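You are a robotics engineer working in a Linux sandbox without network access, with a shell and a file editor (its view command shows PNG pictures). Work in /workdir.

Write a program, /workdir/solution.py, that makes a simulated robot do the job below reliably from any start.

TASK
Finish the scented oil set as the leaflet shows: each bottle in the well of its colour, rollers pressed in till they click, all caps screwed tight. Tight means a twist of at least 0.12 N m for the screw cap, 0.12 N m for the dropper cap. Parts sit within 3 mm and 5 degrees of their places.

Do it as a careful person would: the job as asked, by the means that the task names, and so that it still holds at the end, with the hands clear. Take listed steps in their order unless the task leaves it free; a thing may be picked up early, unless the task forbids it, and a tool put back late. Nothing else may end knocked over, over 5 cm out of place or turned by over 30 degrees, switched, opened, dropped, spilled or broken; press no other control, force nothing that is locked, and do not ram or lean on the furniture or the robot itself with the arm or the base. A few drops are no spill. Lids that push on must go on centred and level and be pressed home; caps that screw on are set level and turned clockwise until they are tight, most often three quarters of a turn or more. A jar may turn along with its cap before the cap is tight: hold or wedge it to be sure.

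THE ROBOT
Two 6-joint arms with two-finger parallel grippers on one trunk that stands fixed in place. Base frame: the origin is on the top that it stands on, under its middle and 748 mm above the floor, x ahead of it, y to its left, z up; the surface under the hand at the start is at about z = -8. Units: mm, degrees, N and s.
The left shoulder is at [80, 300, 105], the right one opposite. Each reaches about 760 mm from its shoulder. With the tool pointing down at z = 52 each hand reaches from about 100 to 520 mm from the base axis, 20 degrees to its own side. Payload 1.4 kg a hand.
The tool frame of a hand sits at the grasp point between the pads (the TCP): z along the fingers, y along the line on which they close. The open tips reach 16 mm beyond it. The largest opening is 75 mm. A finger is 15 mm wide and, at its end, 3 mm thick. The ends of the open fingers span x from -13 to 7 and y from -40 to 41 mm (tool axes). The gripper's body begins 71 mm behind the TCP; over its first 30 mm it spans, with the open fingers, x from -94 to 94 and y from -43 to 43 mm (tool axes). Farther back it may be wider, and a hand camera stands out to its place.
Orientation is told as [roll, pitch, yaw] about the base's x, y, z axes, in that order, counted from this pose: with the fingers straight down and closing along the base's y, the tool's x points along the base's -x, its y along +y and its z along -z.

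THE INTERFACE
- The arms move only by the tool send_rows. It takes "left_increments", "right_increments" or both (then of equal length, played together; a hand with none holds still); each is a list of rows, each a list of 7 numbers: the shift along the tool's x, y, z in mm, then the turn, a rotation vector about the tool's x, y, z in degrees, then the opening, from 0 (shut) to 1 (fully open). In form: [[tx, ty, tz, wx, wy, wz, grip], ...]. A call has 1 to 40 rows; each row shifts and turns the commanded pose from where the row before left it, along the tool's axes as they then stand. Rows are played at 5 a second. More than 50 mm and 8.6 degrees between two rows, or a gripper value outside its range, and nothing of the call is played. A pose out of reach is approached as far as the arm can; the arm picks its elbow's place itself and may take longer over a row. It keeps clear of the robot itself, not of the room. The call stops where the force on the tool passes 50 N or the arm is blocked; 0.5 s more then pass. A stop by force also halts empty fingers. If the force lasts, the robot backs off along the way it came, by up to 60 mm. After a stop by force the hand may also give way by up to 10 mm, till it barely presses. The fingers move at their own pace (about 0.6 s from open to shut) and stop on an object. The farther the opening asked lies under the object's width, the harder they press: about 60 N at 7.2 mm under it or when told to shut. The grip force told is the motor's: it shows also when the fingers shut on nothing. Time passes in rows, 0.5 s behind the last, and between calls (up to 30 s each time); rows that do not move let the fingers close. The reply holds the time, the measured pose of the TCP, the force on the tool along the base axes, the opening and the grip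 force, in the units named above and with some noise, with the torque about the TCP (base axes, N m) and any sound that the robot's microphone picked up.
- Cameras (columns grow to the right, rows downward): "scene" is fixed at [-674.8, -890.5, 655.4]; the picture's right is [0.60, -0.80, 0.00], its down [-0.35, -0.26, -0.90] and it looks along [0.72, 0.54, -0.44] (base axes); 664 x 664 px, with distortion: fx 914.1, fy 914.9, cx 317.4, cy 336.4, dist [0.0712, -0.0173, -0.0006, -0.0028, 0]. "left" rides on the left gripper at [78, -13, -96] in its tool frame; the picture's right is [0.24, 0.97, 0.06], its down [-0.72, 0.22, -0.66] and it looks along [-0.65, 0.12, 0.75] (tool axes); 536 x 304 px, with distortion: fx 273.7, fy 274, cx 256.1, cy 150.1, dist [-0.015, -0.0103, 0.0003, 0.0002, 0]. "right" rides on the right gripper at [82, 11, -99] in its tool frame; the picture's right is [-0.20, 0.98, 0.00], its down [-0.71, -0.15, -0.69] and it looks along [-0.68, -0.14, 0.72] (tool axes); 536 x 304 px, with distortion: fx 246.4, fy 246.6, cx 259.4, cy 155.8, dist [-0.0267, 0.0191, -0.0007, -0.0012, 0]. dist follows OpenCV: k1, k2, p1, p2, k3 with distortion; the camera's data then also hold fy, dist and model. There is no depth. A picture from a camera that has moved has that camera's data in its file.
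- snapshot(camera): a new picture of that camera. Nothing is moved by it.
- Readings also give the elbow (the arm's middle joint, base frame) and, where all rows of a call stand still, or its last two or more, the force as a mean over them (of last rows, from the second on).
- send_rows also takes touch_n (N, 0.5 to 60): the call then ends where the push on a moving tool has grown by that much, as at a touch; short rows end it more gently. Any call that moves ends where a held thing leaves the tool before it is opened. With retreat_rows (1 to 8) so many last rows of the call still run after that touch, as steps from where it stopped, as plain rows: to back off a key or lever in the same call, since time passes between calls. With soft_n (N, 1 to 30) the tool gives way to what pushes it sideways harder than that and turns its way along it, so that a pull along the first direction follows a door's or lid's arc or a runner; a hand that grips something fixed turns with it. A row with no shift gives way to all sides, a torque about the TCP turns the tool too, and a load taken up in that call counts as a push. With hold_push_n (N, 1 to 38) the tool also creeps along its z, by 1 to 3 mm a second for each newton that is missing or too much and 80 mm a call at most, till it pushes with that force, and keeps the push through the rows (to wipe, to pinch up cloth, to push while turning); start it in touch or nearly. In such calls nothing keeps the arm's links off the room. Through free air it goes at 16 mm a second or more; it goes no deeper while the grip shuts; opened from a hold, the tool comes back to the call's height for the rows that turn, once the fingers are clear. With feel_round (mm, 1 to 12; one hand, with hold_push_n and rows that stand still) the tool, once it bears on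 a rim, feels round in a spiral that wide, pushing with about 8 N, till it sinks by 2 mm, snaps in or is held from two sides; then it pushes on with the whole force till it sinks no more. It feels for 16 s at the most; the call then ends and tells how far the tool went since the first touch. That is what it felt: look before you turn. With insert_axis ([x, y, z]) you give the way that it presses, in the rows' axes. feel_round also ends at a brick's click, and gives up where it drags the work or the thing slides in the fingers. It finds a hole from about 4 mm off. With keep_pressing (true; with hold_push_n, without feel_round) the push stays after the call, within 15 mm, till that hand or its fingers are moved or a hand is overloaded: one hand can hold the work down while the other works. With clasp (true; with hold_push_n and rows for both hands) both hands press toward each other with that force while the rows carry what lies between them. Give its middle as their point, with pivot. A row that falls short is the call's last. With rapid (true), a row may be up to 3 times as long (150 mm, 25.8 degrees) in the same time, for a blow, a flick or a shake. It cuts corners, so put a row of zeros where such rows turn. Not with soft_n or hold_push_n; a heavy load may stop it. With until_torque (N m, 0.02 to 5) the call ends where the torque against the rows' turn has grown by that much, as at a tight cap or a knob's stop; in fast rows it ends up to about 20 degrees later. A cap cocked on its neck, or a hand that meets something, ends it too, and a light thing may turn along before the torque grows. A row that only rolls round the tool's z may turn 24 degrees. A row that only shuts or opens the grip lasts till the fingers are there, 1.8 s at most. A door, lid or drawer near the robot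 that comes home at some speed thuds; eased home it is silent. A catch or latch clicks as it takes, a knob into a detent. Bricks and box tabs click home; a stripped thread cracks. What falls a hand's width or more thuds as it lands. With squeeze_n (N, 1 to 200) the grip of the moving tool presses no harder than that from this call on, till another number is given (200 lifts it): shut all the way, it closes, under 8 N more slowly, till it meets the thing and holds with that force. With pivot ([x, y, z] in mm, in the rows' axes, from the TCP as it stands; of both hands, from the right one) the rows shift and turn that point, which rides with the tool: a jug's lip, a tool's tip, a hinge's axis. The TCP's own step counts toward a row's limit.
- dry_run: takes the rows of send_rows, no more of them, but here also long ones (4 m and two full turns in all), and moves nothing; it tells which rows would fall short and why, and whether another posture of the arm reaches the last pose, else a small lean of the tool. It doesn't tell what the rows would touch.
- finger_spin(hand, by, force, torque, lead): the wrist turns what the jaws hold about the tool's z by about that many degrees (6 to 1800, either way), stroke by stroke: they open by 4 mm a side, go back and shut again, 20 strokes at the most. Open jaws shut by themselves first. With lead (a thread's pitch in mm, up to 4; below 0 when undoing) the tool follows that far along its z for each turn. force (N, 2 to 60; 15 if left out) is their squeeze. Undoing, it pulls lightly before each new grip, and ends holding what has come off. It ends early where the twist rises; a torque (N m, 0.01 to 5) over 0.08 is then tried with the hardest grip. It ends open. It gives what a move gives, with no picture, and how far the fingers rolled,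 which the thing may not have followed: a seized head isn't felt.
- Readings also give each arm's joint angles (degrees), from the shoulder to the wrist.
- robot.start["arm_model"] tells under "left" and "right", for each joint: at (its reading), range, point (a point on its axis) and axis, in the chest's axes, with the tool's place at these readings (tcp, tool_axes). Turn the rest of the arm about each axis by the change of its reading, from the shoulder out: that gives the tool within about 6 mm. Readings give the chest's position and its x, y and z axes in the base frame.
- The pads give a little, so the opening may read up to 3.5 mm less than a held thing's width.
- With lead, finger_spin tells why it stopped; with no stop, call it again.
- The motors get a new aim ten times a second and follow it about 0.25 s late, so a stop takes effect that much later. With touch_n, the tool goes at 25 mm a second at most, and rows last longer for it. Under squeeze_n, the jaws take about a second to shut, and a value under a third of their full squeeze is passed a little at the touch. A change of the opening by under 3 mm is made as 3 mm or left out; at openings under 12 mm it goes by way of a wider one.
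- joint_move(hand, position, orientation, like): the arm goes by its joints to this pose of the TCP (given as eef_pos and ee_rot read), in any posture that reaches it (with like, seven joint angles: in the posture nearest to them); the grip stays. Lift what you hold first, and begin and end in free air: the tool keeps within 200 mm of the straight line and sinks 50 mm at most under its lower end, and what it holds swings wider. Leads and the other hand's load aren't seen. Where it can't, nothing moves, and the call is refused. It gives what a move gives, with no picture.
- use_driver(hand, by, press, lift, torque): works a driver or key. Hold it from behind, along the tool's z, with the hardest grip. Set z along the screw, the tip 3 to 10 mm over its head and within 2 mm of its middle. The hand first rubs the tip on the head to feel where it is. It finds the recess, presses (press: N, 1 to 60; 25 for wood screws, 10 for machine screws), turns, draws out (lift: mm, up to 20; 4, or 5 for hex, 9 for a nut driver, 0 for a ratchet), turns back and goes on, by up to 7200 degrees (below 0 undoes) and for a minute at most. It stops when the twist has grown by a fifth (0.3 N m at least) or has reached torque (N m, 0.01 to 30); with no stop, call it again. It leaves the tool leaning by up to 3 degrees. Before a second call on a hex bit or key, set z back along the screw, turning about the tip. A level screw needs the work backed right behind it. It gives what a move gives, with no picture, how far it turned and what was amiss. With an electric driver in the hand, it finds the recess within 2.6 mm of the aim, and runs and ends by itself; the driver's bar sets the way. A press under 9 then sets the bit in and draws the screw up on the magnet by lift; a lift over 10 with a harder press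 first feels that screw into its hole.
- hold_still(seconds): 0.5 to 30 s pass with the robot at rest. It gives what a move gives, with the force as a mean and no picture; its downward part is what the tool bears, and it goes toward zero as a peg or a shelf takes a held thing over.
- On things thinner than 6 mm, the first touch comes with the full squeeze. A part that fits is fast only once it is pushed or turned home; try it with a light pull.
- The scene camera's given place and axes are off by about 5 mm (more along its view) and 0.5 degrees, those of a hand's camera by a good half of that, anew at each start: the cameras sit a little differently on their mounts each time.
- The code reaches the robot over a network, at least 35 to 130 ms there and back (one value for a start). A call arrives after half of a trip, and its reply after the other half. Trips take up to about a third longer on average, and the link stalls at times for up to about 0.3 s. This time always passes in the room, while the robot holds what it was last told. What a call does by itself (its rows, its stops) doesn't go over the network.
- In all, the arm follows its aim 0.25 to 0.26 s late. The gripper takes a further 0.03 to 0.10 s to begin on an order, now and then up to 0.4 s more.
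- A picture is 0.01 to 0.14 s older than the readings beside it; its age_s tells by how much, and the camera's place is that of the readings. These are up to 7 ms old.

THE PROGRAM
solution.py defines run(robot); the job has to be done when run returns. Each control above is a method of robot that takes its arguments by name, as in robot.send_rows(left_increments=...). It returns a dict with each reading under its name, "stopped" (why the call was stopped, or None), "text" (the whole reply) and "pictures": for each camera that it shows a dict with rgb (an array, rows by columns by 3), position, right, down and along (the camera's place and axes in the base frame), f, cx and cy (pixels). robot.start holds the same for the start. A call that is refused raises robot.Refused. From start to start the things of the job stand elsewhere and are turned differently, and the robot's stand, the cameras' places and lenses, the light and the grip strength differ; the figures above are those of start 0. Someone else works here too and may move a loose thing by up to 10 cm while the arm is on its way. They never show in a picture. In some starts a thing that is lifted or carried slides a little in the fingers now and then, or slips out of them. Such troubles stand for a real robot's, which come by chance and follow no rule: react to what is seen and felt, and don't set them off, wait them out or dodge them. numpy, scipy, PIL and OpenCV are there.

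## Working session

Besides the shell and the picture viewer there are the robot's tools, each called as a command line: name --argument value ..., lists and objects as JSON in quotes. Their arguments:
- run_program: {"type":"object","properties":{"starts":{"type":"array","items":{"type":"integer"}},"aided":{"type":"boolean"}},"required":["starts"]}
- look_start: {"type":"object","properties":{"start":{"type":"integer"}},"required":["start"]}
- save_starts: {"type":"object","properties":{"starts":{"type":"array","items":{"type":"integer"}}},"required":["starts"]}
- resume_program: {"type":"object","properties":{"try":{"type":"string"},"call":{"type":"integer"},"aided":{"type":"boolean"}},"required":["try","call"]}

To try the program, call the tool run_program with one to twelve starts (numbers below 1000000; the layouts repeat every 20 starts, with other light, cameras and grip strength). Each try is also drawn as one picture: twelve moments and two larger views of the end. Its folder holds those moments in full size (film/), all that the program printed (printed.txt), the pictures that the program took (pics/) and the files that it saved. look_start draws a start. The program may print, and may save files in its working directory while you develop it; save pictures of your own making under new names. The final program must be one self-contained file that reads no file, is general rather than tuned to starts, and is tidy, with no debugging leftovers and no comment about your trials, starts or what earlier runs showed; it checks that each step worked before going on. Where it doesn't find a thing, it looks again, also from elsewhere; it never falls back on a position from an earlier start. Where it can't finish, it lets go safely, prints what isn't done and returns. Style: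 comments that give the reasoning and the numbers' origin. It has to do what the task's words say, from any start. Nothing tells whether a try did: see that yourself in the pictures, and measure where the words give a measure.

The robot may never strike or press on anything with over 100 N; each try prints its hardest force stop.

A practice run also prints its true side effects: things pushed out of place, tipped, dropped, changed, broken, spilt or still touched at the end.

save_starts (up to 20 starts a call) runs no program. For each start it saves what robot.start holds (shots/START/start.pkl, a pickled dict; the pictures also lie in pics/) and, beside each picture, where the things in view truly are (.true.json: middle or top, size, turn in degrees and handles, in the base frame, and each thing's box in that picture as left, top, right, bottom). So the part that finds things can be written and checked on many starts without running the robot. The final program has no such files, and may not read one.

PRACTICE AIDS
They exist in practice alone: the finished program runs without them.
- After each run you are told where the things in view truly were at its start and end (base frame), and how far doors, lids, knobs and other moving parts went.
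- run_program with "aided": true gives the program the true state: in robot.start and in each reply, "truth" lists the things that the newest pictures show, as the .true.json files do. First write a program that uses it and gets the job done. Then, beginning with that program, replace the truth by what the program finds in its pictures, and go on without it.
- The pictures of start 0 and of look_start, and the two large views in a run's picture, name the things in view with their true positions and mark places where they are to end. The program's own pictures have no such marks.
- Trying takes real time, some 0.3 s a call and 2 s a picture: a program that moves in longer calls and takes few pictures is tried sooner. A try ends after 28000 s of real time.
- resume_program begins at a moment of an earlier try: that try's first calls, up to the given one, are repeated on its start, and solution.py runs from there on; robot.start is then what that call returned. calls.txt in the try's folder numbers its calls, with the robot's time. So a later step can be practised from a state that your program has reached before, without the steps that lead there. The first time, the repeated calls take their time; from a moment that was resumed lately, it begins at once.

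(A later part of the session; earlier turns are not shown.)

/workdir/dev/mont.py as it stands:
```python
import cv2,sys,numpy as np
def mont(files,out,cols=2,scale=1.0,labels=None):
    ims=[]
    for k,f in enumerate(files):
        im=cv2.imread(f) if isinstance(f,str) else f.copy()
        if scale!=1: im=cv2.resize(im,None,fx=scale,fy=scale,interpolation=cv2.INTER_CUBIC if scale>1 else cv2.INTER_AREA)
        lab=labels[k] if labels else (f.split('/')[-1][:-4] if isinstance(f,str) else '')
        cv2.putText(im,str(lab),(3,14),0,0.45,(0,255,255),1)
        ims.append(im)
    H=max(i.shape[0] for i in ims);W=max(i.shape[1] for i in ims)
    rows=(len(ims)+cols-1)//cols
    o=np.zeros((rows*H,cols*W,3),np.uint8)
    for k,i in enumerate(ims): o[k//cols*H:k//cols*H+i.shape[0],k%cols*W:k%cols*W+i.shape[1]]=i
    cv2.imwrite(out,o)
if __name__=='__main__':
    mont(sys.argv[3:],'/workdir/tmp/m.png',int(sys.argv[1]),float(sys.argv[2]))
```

```bash
cd /workdir && cat src/e_find.py
```

```text
# ----------------------------------------------------------------------------------------
# Finding things whose place isn't known yet.
# ----------------------------------------------------------------------------------------
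CELL = 3.0  # mm, of the map of the table that the arms can reach
MAP = np.stack(np.meshgrid(np.arange(-90, 750, CELL), np.arange(-810, 810, CELL), [0.0],
                           indexing="ij"), -1)[:, :, 0]
# How things show on the map: their colour, its height over the table and its width.
LOOKS = {"table": ("white", 0, 0), "holder": ("warm", 16, 45), "roller": ("white", 8, 15),
         "cap": ("warm", 12, 21), "dropper": ("black", 12, 21), **{name: (name, 30, 24) for name in COLOURS}}

# How far a resting thing's axis is from upright. A roller may tip onto its ball, a dropper onto its bulb.
TILTS = {"roller": (90, 134, 0), "cap": (90, 0, 180), "dropper": (90, 97), **dict.fromkeys(COLOURS, (90, 0))}


def on_map(values, points):
    cells = np.round((points - MAP[0, 0])[..., :2] / CELL).astype(int)
    return values[tuple(np.moveaxis(np.clip(cells, 0, np.subtract(values.shape, 1)), -1, 0))]


def from_above(view, image, height):
    """A picture laid flat on the map, as if all that it shows were at this height."""
    uv, inside = view.project(MAP + height * Z)
    return pixels_at(image, uv).astype(np.float32), inside


def peaks(score, count, apart):
    """The places of the map's best scores."""
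    size = 2 * int(apart / CELL) + 1
    rows, columns = np.nonzero((score == cv2.dilate(score, np.ones((size, size)))) & (score > 0))
    order = np.argsort(-score[rows, columns])[:count]
    return [(score[cell], MAP[cell]) for cell in zip(rows[order], columns[order])]


def rigid(pose):
    return pose / np.append(norm(pose[:3, :3].T), 1)


def variants(kind, pose, yaws, sizes=(1.0,)):
    """A pose turned about the vertical through the thing's middle, and resized."""
    here = shift(*apply(pose, MIDDLE[kind] * Z))
    return np.concatenate([here @ turn("z", yaws) @ inv(here) @ pose @ np.diag([size] * 3 + [1])
                           for size in sizes])


def find_rack(view):
    """The rack shows as four dark wells in a row, in wood, with its labels toward the robot."""
    level, inside = from_above(view, view.image.mean(2), RACK_TOP)
    wood = cv2.blur(from_above(view, view.colour("warm"), RACK_TOP)[0], (19, 19)) / 255
    around = cv2.morphologyEx(level, cv2.MORPH_CLOSE, np.ones((17, 17)))
    wells = cv2.blur(ramp(level / (around + 1e-3), 0.85, 0.6) * inside, (7, 7)) * ramp(wood, 0.2, 0.5)
    guesses = []
    for yaw, size in zip(*grid(np.arange(-60, 61, 3), np.arange(0.88, 1.15, 0.045))):
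        pose = turn("z", yaw) @ np.diag([size] * 3 + [1])
        offsets = apply(pose, [(WELL_X, y, 0) for y, _ in WELLS])
        score = np.prod([np.roll(wells, -np.round(o[:2] / CELL).astype(int), (0, 1)) for o in offsets], 0)
        cell = np.unravel_index(score.argmax(), score.shape)
        guesses.append((score[cell], shift(*MAP[cell]) @ pose))
    score, pose = max(guesses, key=lambda guess: guess[0])
    if score < 0.02:
        return None
    poses = variants("rack", pose, np.arange(-3, 3.1), np.arange(0.955, 1.05, 0.015))
    return match([view], SHAPES["rack"], poses, ROBOT_BASE, 8, 1.0, every=3)


def surface_points(views):
    """Points in space, from features that two pictures share."""
    sift, features, points = cv2.SIFT_create(500, contrastThreshold=0.02), [], []
    for view in views:
        keys, looks = sift.detectAndCompute(cv2.cvtColor(view.rgb, cv2.COLOR_RGB2GRAY), None)
        if len(keys) > 1:
            rays = view.rays(np.array([key.pt for key in keys]))
            free = ~hidden(view.eye, view.eye + 900 * rays, view.hands, 6)
            features.append((view.eye, rays[free], unit(looks[free])))
    for (a, rays_a, looks_a), (b, rays_b, looks_b) in itertools.combinations(features, 2):
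        i, j = np.nonzero(looks_a @ looks_b.T > 0.93)
        normal = np.cross(rays_a[i], rays_b[j]) + 1e-9
        depth = np.sum(np.cross(b - a, rays_b[j]) * normal, 1) / norm(normal) ** 2
        meet = (np.abs(unit(normal) @ (b - a)) < 2.5) & (norm(normal) > 0.15) & (depth > 150) & (depth < 800)
        points.append(a + (depth[:, None] * rays_a[i])[meet])
    points = np.vstack(points)
    points = points[(points[:, 0] > 150) & (points[:, 2] > 35) & (points[:, 2] < 330)]
    return points[KDTree(points).query_ball_point(points, 12, return_length=True) > 3]


def find_leaflet(views):
    """The leaflet is a board that leans away from the robot: the plane with the most features.
    Returns the bodies to keep off: the board with all under it, or none."""
    points, boards = surface_points(views), []
    for yaw, lean in zip(*grid(np.arange(-60, 61, 1.5), np.arange(15, 50, 1.5))):
        axes = turn("z", yaw) @ turn("y", lean)
        counts, levels = np.histogram(points @ axes[:3, 0], np.arange(100, 800, 3.0))
        counts = np.convolve(counts, [1, 2, 1], "same")
        boards.append((counts.max(), axes @ shift(levels[counts.argmax()] + 1.5)))
    count, pose = max(boards, key=lambda board: board[0])
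    if count < 60:
        return []
    local = apply(inv(pose), points)
    along = np.sort(local[np.abs(local[:, 0]) < 5, 1])
    along = max(np.split(along, 1 + np.nonzero(np.diff(along) > 70)[0]), key=len)
    sides = np.percentile(along, [0.5, 99.5]) + [-40, 40]  # its margins are blank
    foot = -pose[2, 3] / pose[2, 2]
    face = apply(pose, np.stack(grid([-4], sides, [foot, foot + 360]), 1))
    return [(Shape(Solid(np.vstack([face, face * [1, 1, 0]]))), np.eye(4))]


def table_maps(views, bodies, kinds):
    """How much each place looks like each kind of thing, on average over the pictures that
    show it with none of the bodies in the way. The steeper a picture sees it, the more it counts."""
    sums = np.zeros((len(kinds), *MAP.shape[:2], 2), np.float32)
    for view in views:
        columns, rows = (np.arange(1.5, size, 4) for size in view.size)
        rays = view.rays(np.stack(grid(rows, columns)[::-1], 1))
        ends = view.eye + rays * view.pose[2, 3] / np.maximum(-rays[:, 2:], 0.1)
        free = ~hidden(view.eye, ends, bodies, 1.5 + view.eye[2] / 150) & ~hidden(view.eye, ends, view.hands, 4)
        free = cv2.resize(free.reshape(len(rows), -1).astype(np.float32), view.size) > 0.95
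        steep = unit(view.eye - MAP)[..., 2:] ** 4
        places = {height: view.project(MAP + height * Z) for height in {LOOKS[kind][1] for kind in kinds}}
        for total, kind in zip(sums, kinds):
            uv, inside = places[LOOKS[kind][1]]
            both = np.dstack([telltale(kind, view) * free, free]).astype(np.float32)
            total += steep * inside[..., None] * pixels_at(both, uv)
    return dict(zip(kinds, sums[..., 0] / (sums[..., 1] + 0.05)))


def telltale(kind, view):
    fit = view.colour(LOOKS[kind][0]) / 255
    if kind == "table":
        return ndimage.binary_erosion((fit > 0.5) & (view.busy < 0.02), iterations=2, border_value=1)
    if kind == "roller":  # a crest of brightness, some mm wide, that falls off to every side
        size = 2.7 * view.focal[0] / view.eye[2]
        level = cv2.GaussianBlur(np.log(view.image.min(2) + 0.1), (0, 0), size)
        xx, yy, xy = (cv2.Sobel(level, -1, *order, scale=size ** 2 / 4) for order in ((2, 0), (0, 2), (1, 1)))
        bulge = -(xx + yy) / 2 - np.hypot((xx - yy) / 2, xy)
        return fit * ramp(bulge - 0.4 * size * np.hypot(*np.gradient(level)), 0.004, 0.03)
    return fit


def free_table(plain, rack, bodies):
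    """Each place's distance from the end of the table's free part: from jars, wall and floor,
    which are wide patches that don't look plain and aren't explained by known bodies."""
    bare = plain > 0.45
    for shape, pose in bodies:
        bare |= shape.solids[0].gap(apply(inv(pose), MAP + Z)) < 25
    local = apply(inv(rack), MAP)
    bare |= (np.abs(local[..., 0]) < 140) & (np.abs(local[..., 1] + 110) < 290)  # round rack and holder
    for hand in SIDE:
        bare |= norm((MAP - shoulder(hand))[..., :2]) < 125  # the arm can't see its own foot
    inside = ndimage.distance_transform_edt(ndimage.distance_transform_edt(~bare, CELL) < 42, CELL) > 49
    pieces = ndimage.label(inside)[0]
    inside = pieces == on_map(pieces, rack[:3, 3])
    return ndimage.distance_transform_edt(inside, CELL) - ndimage.distance_transform_edt(~inside, CELL) - 10


def set_down(kind, axes, yaws):
    """Poses with these axes, turned by the yaws, that touch the table with their middle over the origin."""
    pose = shift(*-axes[:3, 3]) @ axes @ shift(z=-MIDDLE[kind])
    return turn("z", yaws) @ shift(z=-apply(pose, SHAPES[kind].bounds.corners)[:, 2].min()) @ pose


def ground_of(kind, pose):
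    """The point of the ground over which a thing rests."""
    lowest = apply(pose, SHAPES[kind].bounds.corners)[:, 2].min()
    return np.append(apply(pose, MIDDLE[kind] * Z)[:2], lowest.round(1))


def resting_poses(world, kind, ground, step):
    """The ways in which a thing can rest over a point of the ground. In a hole it may lean anyhow."""
    if kind == "holder":
        return world.sized(shift(*ground)) @ turn("z", np.arange(-60, 61, step / 4))
    poses = []
    for tilt in np.linspace(0, 180, 9) if is_hole(ground) else TILTS[kind]:
        period = 360 if tilt % 180 else 90 if kind in COLOURS else 1
        poses.append(set_down(kind, turn("y", tilt), np.arange(0, period, step)))
    return world.sized(shift(*ground)) @ np.concatenate(poses)


def is_hole(ground):
    """The floors of wells and holes are the only ground between the table and 15 mm."""
    return 0 < ground[2] < 10


def perches(world, kind):
    """Ground off the table: the holes and the tops of rack and holder, and the arms' foot plates."""
    holes = {"dropper": [(0, TOWER_HOLE, TOWER_TOP - PIPETTE_LENGTH)],
             "roller": [(0, y, BAR_TOP - PLUG_LENGTH) for y in BAR_HOLES]}
    top = zip(*grid([-24, 0, 24], np.arange(-112, 114, 25), [RACK_TOP]))
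    own = {"rack": [(WELL_X, y, WELL_FLOOR) for y, _ in WELLS] + list(top),
           "holder": holes.get(kind, []) + [(0, y, BAR_TOP) for y in range(-42, 90, 25)]}
    plates = [apply(pose, np.stack(grid([-28, 0, 28], [-94, -66, 66, 94], [15]), 1)) for _, pose in ROBOT_BASE[1:]]
    return np.vstack(plates + [apply(world.sized(world.pose(thing)), own[thing.kind])
                               for thing in world.known() if thing.kind in own])


def shows_pale(views, mouth, half):
    """Whether something pale lies in a well. The brightest tenth of an empty well has at most 0.7
    of the brightness of the wood round it; with a roller in it, 1.2."""
    across, votes = np.arange(2.5 - half, half - 2.4), []
    patches = apply(mouth, np.stack(grid(across, across, [0]), 1)), apply(mouth, circle(1.42 * half + 2, 0))
    for view in sorted(views, key=lambda view: -unit(view.eye - mouth[:3, 3])[2])[:6]:
        inside, wood = (pixels_at(view.image, view.project(patch)[0])[view.shows(patch)] for patch in patches)
        if len(inside) > 0.7 * len(patches[0]) and len(wood) > 6:
            votes.append(np.percentile((inside / np.median(wood, 0)).max(1), 90))
    log("  pale", np.array(votes))  # DEV
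    return np.sum(np.greater(votes, 0.85)) > len(votes) / 3


def stands_out(views, kind, found, bodies):
    """Print and edges can pass for a thing. But a true one differs from the ground that it hides,
    which other pictures show. A phantom does by a fifth, or by a half if it fits poorly."""
    shape, pose, ratios = SHAPES[kind], found.pose, [np.ones(10)]
    points = apply(pose, np.vstack(list(shape.spots.values())) * [0.6, 0.6, 1])
    for view in views:
        table = view.eye + (points - view.eye) * view.eye[2] / (view.eye[2] - points[:, 2:])
        passages = [solid.passage(apply(inv(place), view.eye), apply(inv(place), table), 0)
                    for body, place in bodies for solid in body.solids]
        nearest = np.max([leaves.min(1) * (enters < leaves.min(1)) for enters, leaves in passages], 0)
        ground, own = table + nearest[:, None] * (view.eye - table), pixels_at(view.image, view.project(points)[0])
        seen = view.shows(points, bodies, 0)
        for other in views:
            both = seen & other.shows(ground, [(shape, pose)]) & other.shows(ground, bodies, -0.5)
            ratio = (own + 0.08) / (pixels_at(other.image, other.project(ground)[0]) + 0.08)
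            ratios.append(np.maximum(ratio, 1 / ratio).max(1)[both])
    return found.score * (np.median(np.concatenate(ratios)) - 1) > 0.12


def is_real(world, views, kind, found):
    """Check what has been found off the table, where many edges fit by chance."""
    rack = world.sized(world.pose(next(thing for thing in world.known() if thing.kind == "rack")))
    for y, half in WELLS:
        mouth = rack @ shift(WELL_X, y, RACK_TOP)
        foot = apply(inv(mouth), ground_of(kind, found.pose))
        if np.abs(foot[:2]).max() < half + 8 and foot[2] < -10 and shows_pale(views, mouth, half):
            return True
    return stands_out(views, kind, found, world.bodies())


def shaded_roller(eye, points, pose):
    """How bright a roller and the table round it look, from the eye through each point. Light
    comes from above, the steel ball is darker, and the roller keeps light off the table."""
    ground = eye + (points - eye) * eye[2] / (eye[2] - points[..., 2:])
    level, nearest = 0.85, np.zeros(points.shape[:-1])
    for radius, z in ((8.3, 5), (5, -4.5)):
        centre = apply(pose, z * Z)
        level = level * (1 - 0.6 * np.minimum(radius ** 2 * centre[2] / norm(ground - centre) ** 3, 1))
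    for solid, paleness in zip(SHAPES["roller"].solids, (1, 1, 0.7)):
        enters, leaves = solid.passage(apply(inv(pose), eye), apply(inv(pose), ground), 0)
        surface, upward = leaves.min(-1), (solid.planes[:, :3] @ pose[2, :3])[leaves.argmin(-1)]
        front = surface > np.maximum(enters, nearest)
        level[front], nearest[front] = paleness * (0.74 + 0.24 * upward[front]), surface[front]
    return level


def match_shading(views, poses, bodies, reach, cell):
    """A roller is white on white, and its edges can be too faint to search by. So its shading
    is correlated with the pictures, which are laid flat at its height for that."""
    def detail(level, valid):
        both = np.dstack([np.log(level + 0.1) * valid, valid + 1e-6]).astype(np.float32)
        fine, coarse = (cv2.GaussianBlur(both, (0, 0), blur) for blur in (1.15, 5 / cell))
        return 0.2 * np.tanh(5 * (fine[..., 0] / fine[..., 1] - coarse[..., 0] / coarse[..., 1])) * valid

    def sums(patch, weights):
        return cv2.matchTemplate(patch.astype(np.float32), weights.astype(np.float32), cv2.TM_CCORR)

    centre, border = apply(poses[0], MIDDLE["roller"] * Z), round(reach / cell)
    half = round(21 / cell) + border
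    plane = centre + cell * np.moveaxis(np.mgrid[-half:half + 1, -half:half + 1, :1], 0, -1)[:, :, 0]
    inner, middles = (plane[cut:-cut, cut:-cut] for cut in (border, half - border))
    scores = np.zeros((len(poses), *middles.shape[:2]))
    for view in views:
        uv, free = view.project(plane)
        free[free] = ~hidden(view.eye, (plane + 7 * unit(plane - view.eye))[free], bodies + view.hands, 2.5)
        patch = detail(pixels_at(view.image, uv).min(2), free)
        window = ramp(norm(np.cross(inner - centre, unit(view.eye - centre))), 20, 14)
        energy = sums(patch ** 2 + 0.01 ** 2, window)  # with a floor for the grain
        for score, pose in zip(scores, poses):
            expected = detail(shaded_roller(view.eye, inner, pose), np.ones_like(window))
            own_energy = sums(0.85 + 0.15 * free, window * expected ** 2)
            score += sums(patch, window * expected) / np.sqrt(energy * own_energy) / len(views)
    scores *= room_at(middles, bodies) > 4
    best = np.unravel_index(scores.argmax(), scores.shape)
    return Match(max(scores[best], 0) ** 2, shift(*middles[best[1:]] - centre) @ poses[best[0]], 0, 0, 0)


def best_pose(views, kind, poses, bodies, reach, step, close=True):
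    """Search by shifting the poses over the table, first coarsely and then finely."""
    if kind != "roller" or ground_of(kind, poses[0])[2]:
        rough = match(views, SHAPES[kind], poses, bodies, reach, step, every=3)
        return match(views, SHAPES[kind], variants(kind, rough.pose, np.arange(-8, 9, 2)), bodies, 3, 0.6)
    rough = match_shading(views, poses, bodies, reach, 0.75 * step)
    if not close:
        return rough
    fine = match(views, SHAPES[kind], variants(kind, rough.pose, np.arange(-9, 10, 3)), bodies, 3, 0.6)
    both = 1.45 * np.sqrt(rough.score * fine.score)  # scaled to score as other things do
    return (fine if fine.score > SEEN else rough)._replace(score=both)


def best_views(views, point, bodies, count):
    """The nearest and steepest pictures that show all round a point."""
    around = point + circle(11, 0, 4)

    def worth(view):
        return view.shows(around, bodies).mean() ** 2 * view.pose[2, 3] / norm(view.eye - point) ** 3

    ranked = sorted(zip(map(worth, views), range(len(views))), reverse=True)
    return [views[k] for value, k in ranked[:count] if value > 0]


def guesses(world, kind, views, count):
    """Where such a thing may be, apart from those that are known: the best guesses first."""
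    bodies, (_, height, width) = world.bodies(), LOOKS[kind]
    likely = table_maps(views, bodies, [kind])[kind]
    spot, around = (cv2.GaussianBlur(likely, (0, 0), share * width / CELL) for share in (0.3, 0.9))
    vacant = (room_at(MAP + height * Z, bodies) > 3) & (world.table > -2.3 * height)  # a tall thing smears the map
    vacant &= np.min([norm(MAP - shoulder(hand)) for hand in SIDE], 0) < 680
    (reach, step), found = (75, 3) if kind == "holder" else (0.45 * height + 4.5, 1.7), []
    for strength, seed in peaks((spot - around - 0.005) * vacant, count, width):
        poses = resting_poses(world, kind, seed, 30 if kind == "roller" else 12)
        shown_in = best_views(views, seed + (height + 6) * Z, bodies, 4)
        guess = best_pose(shown_in, kind, poses, bodies, reach, step, close=False)
        found.append((guess.score * strength ** 0.35, guess))
    return [guess for _, guess in sorted(found, key=lambda pair: -pair[0]) if guess.score > 0.15]


def guesses_off_table(world, kind, views):
    """The same for the few places off the table, where colour alone doesn't tell."""
    bodies, found = world.bodies(), []
    for ground in perches(world, kind):
        shown_in = best_views(views, ground + max(LOOKS[kind][1] + 6, 32 - ground[2]) * Z, bodies, 8)
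        guess = best_pose(shown_in[:3], kind, resting_poses(world, kind, ground, 18), bodies, 14, 1.75)
        if guess.score > 0.7 * SEEN and is_real(world, shown_in, kind, guess):
            found.append(guess)
    return sorted(found, key=lambda guess: -guess.score)
```

View /workdir/tmp/a.png

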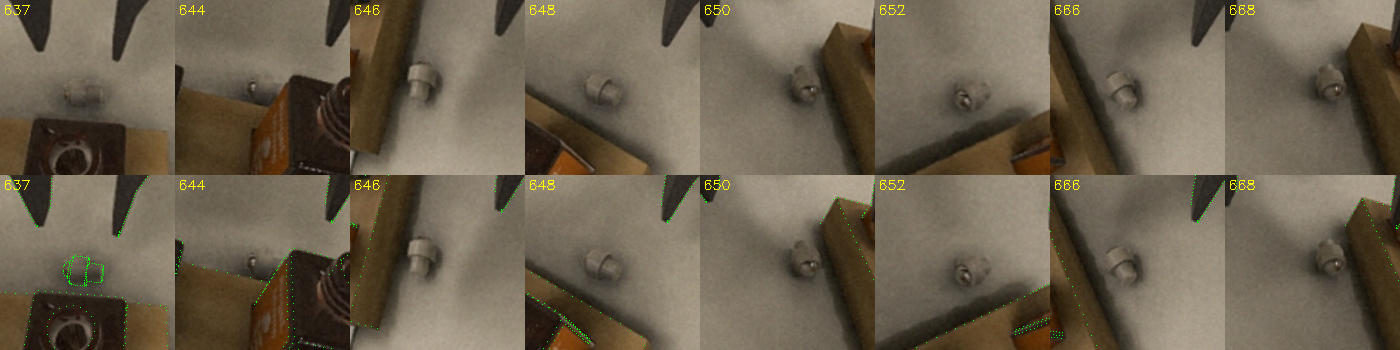

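```bash
cd /workdir && dev/tr 037_start47 roller | head -30; dev/lg2 037_start47 0 300 "confirm roller" 150 | head -20
```

```text
4-822x247 [353,89,-1] t90; 4-508x145 [226,-253,-1] t90; 4-423x130 [428,65,-1] t90; 436-441x4 [185,-106,108] t73; 447-448x2 [298,131,85] t1; 450-450x1 [298,131,75] t1; 469-822x110 [296,130,65] t0; 515-520x4 [225,-9,113] t80; 526-527x2 [287,187,86] t2; 530-530x1 [288,187,76] t3; 571-576x4 [230,-11,115] t79; 582-583x2 [276,243,88] t0; 585-585x1 [277,240,74] t1; 602-822x88 [277,242,65] t0
172 confirm roller [422. 69. 8.] [.68 .4 .97] 152 [1. 1. -1.] 90
174 confirm roller [422. 69. 8.] [.46 .28 .97] 141 [-3. 1. -1.] 83
176 confirm roller [422. 69. 8.] [.67 .3 .97] 134 [-4. 2. -1.] 93
180 confirm roller [226. -256. 8.] [.51 .31 .97] 138 [3. 0. -1.] -99
182 confirm roller [226. -256. 8.] [.48 .37 .94] 146 [3. 1. -1.] -110
184 confirm roller [226. -256. 8.] [.76 .4 .97] 134 [2. -1. -1.] -106
188 confirm roller [348. 91. 8.] [.43 0. 0.] 0 [2. -2. -1.] -100
190 confirm roller [348. 91. 8.] [.4 .32 .97] 154 [-0. 0. -1.] 101
192 confirm roller [348. 91. 8.] [.49 0. 0.] 0 [2. 1. -1.] 90
```

```bash
cd /workdir && cat dev/dv.py dev/go.py; ls runs/037_start47 | head -30
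```

```text
import os
os.environ.setdefault('OPENBLAS_NUM_THREADS','1')
import sys;sys.path[:0]=['/workdir/build','/workdir/dev']
import core,pickle,json,time,glob
from core import *
from mont import mont
np.set_printoptions(precision=2,suppress=True,linewidth=200)
class DimWorld(World):
    """World whose state also holds model dimensions."""
    def setup(s,keys,mean,cov):
        s.keys=keys;s.ds=s.reserve(np.array(mean),np.ones(len(keys)));s.cov[np.ix_(s.ds,s.ds)]=cov
        s.alt=alt(tuple(keys));s.d0=np.array([core.D[k] for k in keys],float)
    def edge_rows(s,view,shape,pose,others,change,reach,found_at):
        J,off,clear=super().edge_rows(view,shape,pose,others,change,reach,found_at)
        kind=[k for k,v in SHAPES.items() if v is shape]
        if len(off) and kind:
            shown,moves,_,_=s.last;eye=apply(inv(pose),view.pose[:3,3]);e0=shape.edges(eye)[0];R=(inv(view.pose)@pose)[:3,:3]
            for i,sh in zip(s.ds,s.alt):
                e1=sh[kind[0]].edges(eye)[0]
                if e1.shape==e0.shape: J[:,i]=np.sum(((e1-e0)[shown,:3]/1e-4)@R.T*moves,1)
            off=off-J[:,s.ds]@(s.x[s.ds]-s.d0)
        return J,off,clear
_alt={}
def alt(keys):
    k=(keys,tuple(core.D.values()))
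    if k not in _alt: _alt[k]=[all_shapes({**core.D,n:core.D[n]+1e-4}) for n in keys]
    return _alt[k]
def setD(d):
    core.D.update(d);SHAPES.update(all_shapes(core.D))
def overlay(w,view,bodies=None,s=2,crop=None):
    im=cv2.resize(view.rgb[:,:,::-1],None,fx=s,fy=s,interpolation=cv2.INTER_CUBIC)
    allb=w.bodies()+view.hands
    for b in (bodies or allb):
        e,sh=visible_edges(view,b[0],b[1],[o for o in allb if not(o[0] is b[0] and np.allclose(o[1],b[1]))])
        for u in view.project(apply(b[1],e[sh,:3]))[0]:
            cv2.circle(im,tuple(np.round((u+0.5)*s-0.5).astype(int).tolist()),0,(0,0,255) if s<3 else (0,255,0),1)
    if crop is not None:
        u=(view.project(np.array(crop[0],float))[0]+0.5)*s;im=cv2.getRectSubPix(im,(crop[1],crop[1]),(round(u[0])+.5,round(u[1])+.5))
    return im
def postures(r,cmd=None):
    o={}
    for h in SIDE:
        q=joints_for(h,read_tool(r,h));o[h]=Posture(q,np.zeros(6) if cmd is None else np.sign(joints_for(h,cmd[h])-q),r[h+'_grip_width'])
    return o
from rec import *
import traceback
def replay(d,fn,stop=10**9):
    """Runs fn(robot) on a record; returns its result (or None) and the locals of all frames at the exception."""
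    r=Replay(d,stop)
    try: return fn(r),{},r
    except BaseException as e:
        tb=e.__traceback__;L={}
        while tb: L[tb.tb_frame.f_code.co_name]=tb.tb_frame.f_locals;tb=tb.tb_next
        if not isinstance(e,(End,Setback)): traceback.print_exc(-3)
        print('replay ended at',r.n,repr(e));return None,L,r
def parts(rig,hand,q,width=None,without=(),load=None):
    other=rig.arms[OTHER[hand]];q=np.atleast_2d(q)
    near,fore,far=rig.arm_balls(hand,q,rig.arms[hand].width if width is None else width,load);outer=np.concatenate([fore,far],-2)
    theirs=np.vstack(rig.arm_balls(other.hand,other.q,other.width))
    return dict(bodies=gap_to_bodies(outer,rig.world.bodies([*without,load])),table=(outer[...,2]-outer[...,3]).min(-1),own=gap_between(far,near),other=gap_between(np.concatenate([near,outer],-2),theirs))
KIND={'lavender oil bottle':'lavender','rose oil bottle':'rose','mint oil bottle':'mint','marigold oil bottle':'marigold','screw cap':'cap','roller insert':'roller','dropper cap':'dropper'}
def all_truth(R):
    T={}
    for tr in [R[0].get('truth') or []]+[r[2].get('truth') or [] for r in R[1:] if r[0]=='snapshot']:
        for t in tr: T[(t['name'],*t['centre'])]=dict(t,kind=KIND.get(t['name'],t['name']))
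    return list(T.values())
def load(s): return pickle.load(open(f'/workdir/cache/{s}.pkl','rb'))
def mosaic(w,views,h=0):
    acc=0
    for v in views:
        im,ins=from_above(v,v.image,h);ins&=~hidden(v.eye,MAP.reshape(-1,3)+h*Z,v.hands,4).reshape(ins.shape)
        wt=ins/(norm(MAP-v.pose[:3,3]*[1,1,0])/100+.5)**10;acc=acc+np.dstack([im*wt[...,None],wt])
    return np.clip(190*acc[...,2::-1]/(acc[...,3:]+1e-40),0,255).astype(np.uint8)[::-1,::-1].copy()
def mp(p): return (int(MAP.shape[1]-1-(p[1]-MAP[0,0,1])/CELL+.5),int(MAP.shape[0]-1-(p[0]-MAP[0,0,0])/CELL+.5))
def crop(v,p,half=30,out=240,w=None,bodies=None):
    u=v.project(np.array(p,float))[0];s=out/(2*half*v.focal[0]/apply(inv(v.pose),p)[2])
    M=np.array([[-s,0,out/2+s*u[0]],[0,-s,out/2+s*u[1]]]);im=cv2.warpAffine(v.rgb[:,:,::-1],M,(out,out),flags=cv2.INTER_CUBIC)
    if w is not None:
        allb=w.bodies()+v.hands
        for b in (allb if bodies is None else bodies):
            if len(b[0].creases)+len(b[0].flanks)==0: continue
            e,sh=visible_edges(v,b[0],b[1],[o for o in allb if not(o[0] is b[0] and norm(o[1][:3,3]-b[1][:3,3])<12)])
            for q in v.project(apply(b[1],e[sh,:3]))[0]: cv2.circle(im,np.round(M@[*q,1]).astype(int).tolist(),0,(0,255,0),1)
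    return im
def _shape(k): return SHAPES[k]
def _red(s):
    k=[k for k,v in SHAPES.items() if v is s]
    return (_shape,(k[0],)) if k else (object.__new__,(Shape,),s.__dict__)
Shape.__reduce__=_red
class Run:
    """Views of a run as last entered, by call number."""
    def __init__(s,d):
        s.d=d if '/' in d else '/workdir/runs/'+d;s.R=records(s.d);s.V={}
        with open(s.d+'/views.pkl','rb') as f:
            while True:
                try: n,v,t=pickle.load(f);s.V[n]=(v,t)
                except (EOFError,pickle.UnpicklingError): break
        s.log=[l.rstrip() for l in open(s.d+'/log.txt')]
    def view(s,n):
        v=View.__new__(View);v.__dict__.update(s.V[n][0]);v.rgb=rgb(s,n);v.things=s.V[n][1];return v
    def world(s,n):
        class W:
            def bodies(_): return [(SHAPES[k],p) for k,p,c in s.V[n][1]]
        return W()
    def crop(s,n,p=None,half=40,out=300,over=True):
        v=s.view(n)
        if p is None: p=v.hands[2 if v.hand=='left' else 5][1][:3]@[0,0,25,1]
        if isinstance(p,str): p=v.hands[2 if p=='left' else 5][1][:3]@[0,0,20,1]
        im=crop(v,p,half,out,s.world(n) if over else None);cv2.putText(im,str(n),(3,14),0,.45,(0,255,255));return im
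    def full(s,n,sc=1):
        im=cv2.resize(rgb(s,n)[::-1,::-1,::-1],None,fx=sc,fy=sc,interpolation=cv2.INTER_AREA);cv2.putText(im,str(n),(3,14),0,.45,(0,255,255));return im
    def ck(s,n=None):
        n=max(k for f in glob.glob(s.d+'/ck*.pkl') if (k:=int(os.path.basename(f)[2:-4]))<=(n or 1e9));return pickle.load(open(f'{s.d}/ck{n}.pkl','rb'))
def stream(p):
    out=[]
    with open(p,'rb') as f:
        while True:
            try: out.append(pickle.load(f))
            except (EOFError,pickle.UnpicklingError): return out
def aims(R,hand,cmd=None):
    """(n, aims of all rows, q after, reply, request) for each call that moves the hand."""
    out=[]
    for n,r in enumerate(R):
        if not n or isinstance(r[2],str): continue
        if r[0]=='joint_move' and r[1]['hand']==hand: cmd=read_tool({hand+'_eef_pos':r[1]['position'],hand+'_ee_rot':r[1]['orientation']},hand)
        if hand+'_increments' in r[1]:
            A=[]
            for row in r[1][hand+'_increments']: cmd=cmd@nudge(row[:6]);A.append(joints_for(hand,cmd))
            out.append((n,np.array(A),joints_for(hand,read_tool(r[2],hand)),r[2],r[1]))
    return out
"""Dev wrapper: recording, log file, checkpoints."""
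import sys;sys.path[:0]=['/workdir/build','/workdir/dev']
from dv import *
import core
def begin(robot,ck=None):
    r=robot if isinstance(robot,Replay) else Rec(robot);t0=time.time();live=isinstance(r,Rec)
    f=open('log.txt' if live else '/workdir/tmp/log.txt','w')
    if live: shutil.copy('/workdir/build/core.py','core_used.txt')
    def log(*a): print(r.n,*[round(float(x),2) if isinstance(x,(float,np.floating)) else x for x in a],file=f,flush=True)
    def checkpoint(obj,label=''):
        log('CHECKPOINT',label,'real',round(time.time()-t0),'cpu',round(time.process_time()))
        if live: pickle.dump(obj,open(f'ck{r.n}.pkl','wb'))
    core.log,core.checkpoint=log,checkpoint
    if ck is None: return r
    job=pickle.load(open(ck,'rb'));rig=job.rig if hasattr(job,'rig') else job
    rig.robot=r
    for a in rig.arms.values():
        a.robot=r
        for k,v in dict(barred=[np.full(6,999.)],at_work=False,free_droop=a.droop).items(): a.__dict__.setdefault(k,v)
        if not hasattr(a,'lead_cov'): a.aim_known=True;a.friction=FRICTION.copy();a.lead_cov=np.diag([.09]*6+[.0016]*6);a.sounds=''
    rig.__dict__.setdefault('setbacks',0);rig.__dict__.setdefault('vain',collections.defaultdict(list));job.__dict__.setdefault('carry',None)
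    for t in rig.world.things: t.__dict__.setdefault('spread',ON_TABLE)
    if live: open('from.txt','w').write(ck)
    return r,job
_look=Rig.look
def look(s,hand):
    v=_look(s,hand);v.n=s.robot.n;flush(s);s.__dict__['_v']=None;PEND[:]=[v,s.world];return v
PEND=[]
def flush(s=None):
    pass
def save_view(w,v):
    if os.path.exists('rec.pkl'):
        with open('views.pkl','ab') as f: pickle.dump((v.n,{k:x for k,x in v.__dict__.items() if k not in('rgb','edge_maps','tints')},[(t.kind,w.sized(w.pose(t)),t.carrier) for t in w.known()]),f)
_enter=World.enter
def enter(w,v):
    _enter(w,v)
    if hasattr(v,'n'): save_view(w,v)
def look(s,hand):
    v=_look(s,hand);v.n=s.robot.n;save_view(s.world,v);return v
Rig.look=look;World.enter=enter
calls.txt
ck192.pkl
ck231.pkl
ck239.pkl
ck276.pkl
ck284.pkl
ck323.pkl
ck331.pkl
ck362.pkl
ck407.pkl
ck415.pkl
ck465.pkl
ck499.pkl
ck568.pkl
ck598.pkl
ck632.pkl
ck642.pkl
ck824.pkl
core_used.txt
film
film.png
log.txt
pics
printed.txt
rec.pkl
solution.py
views.pkl
```

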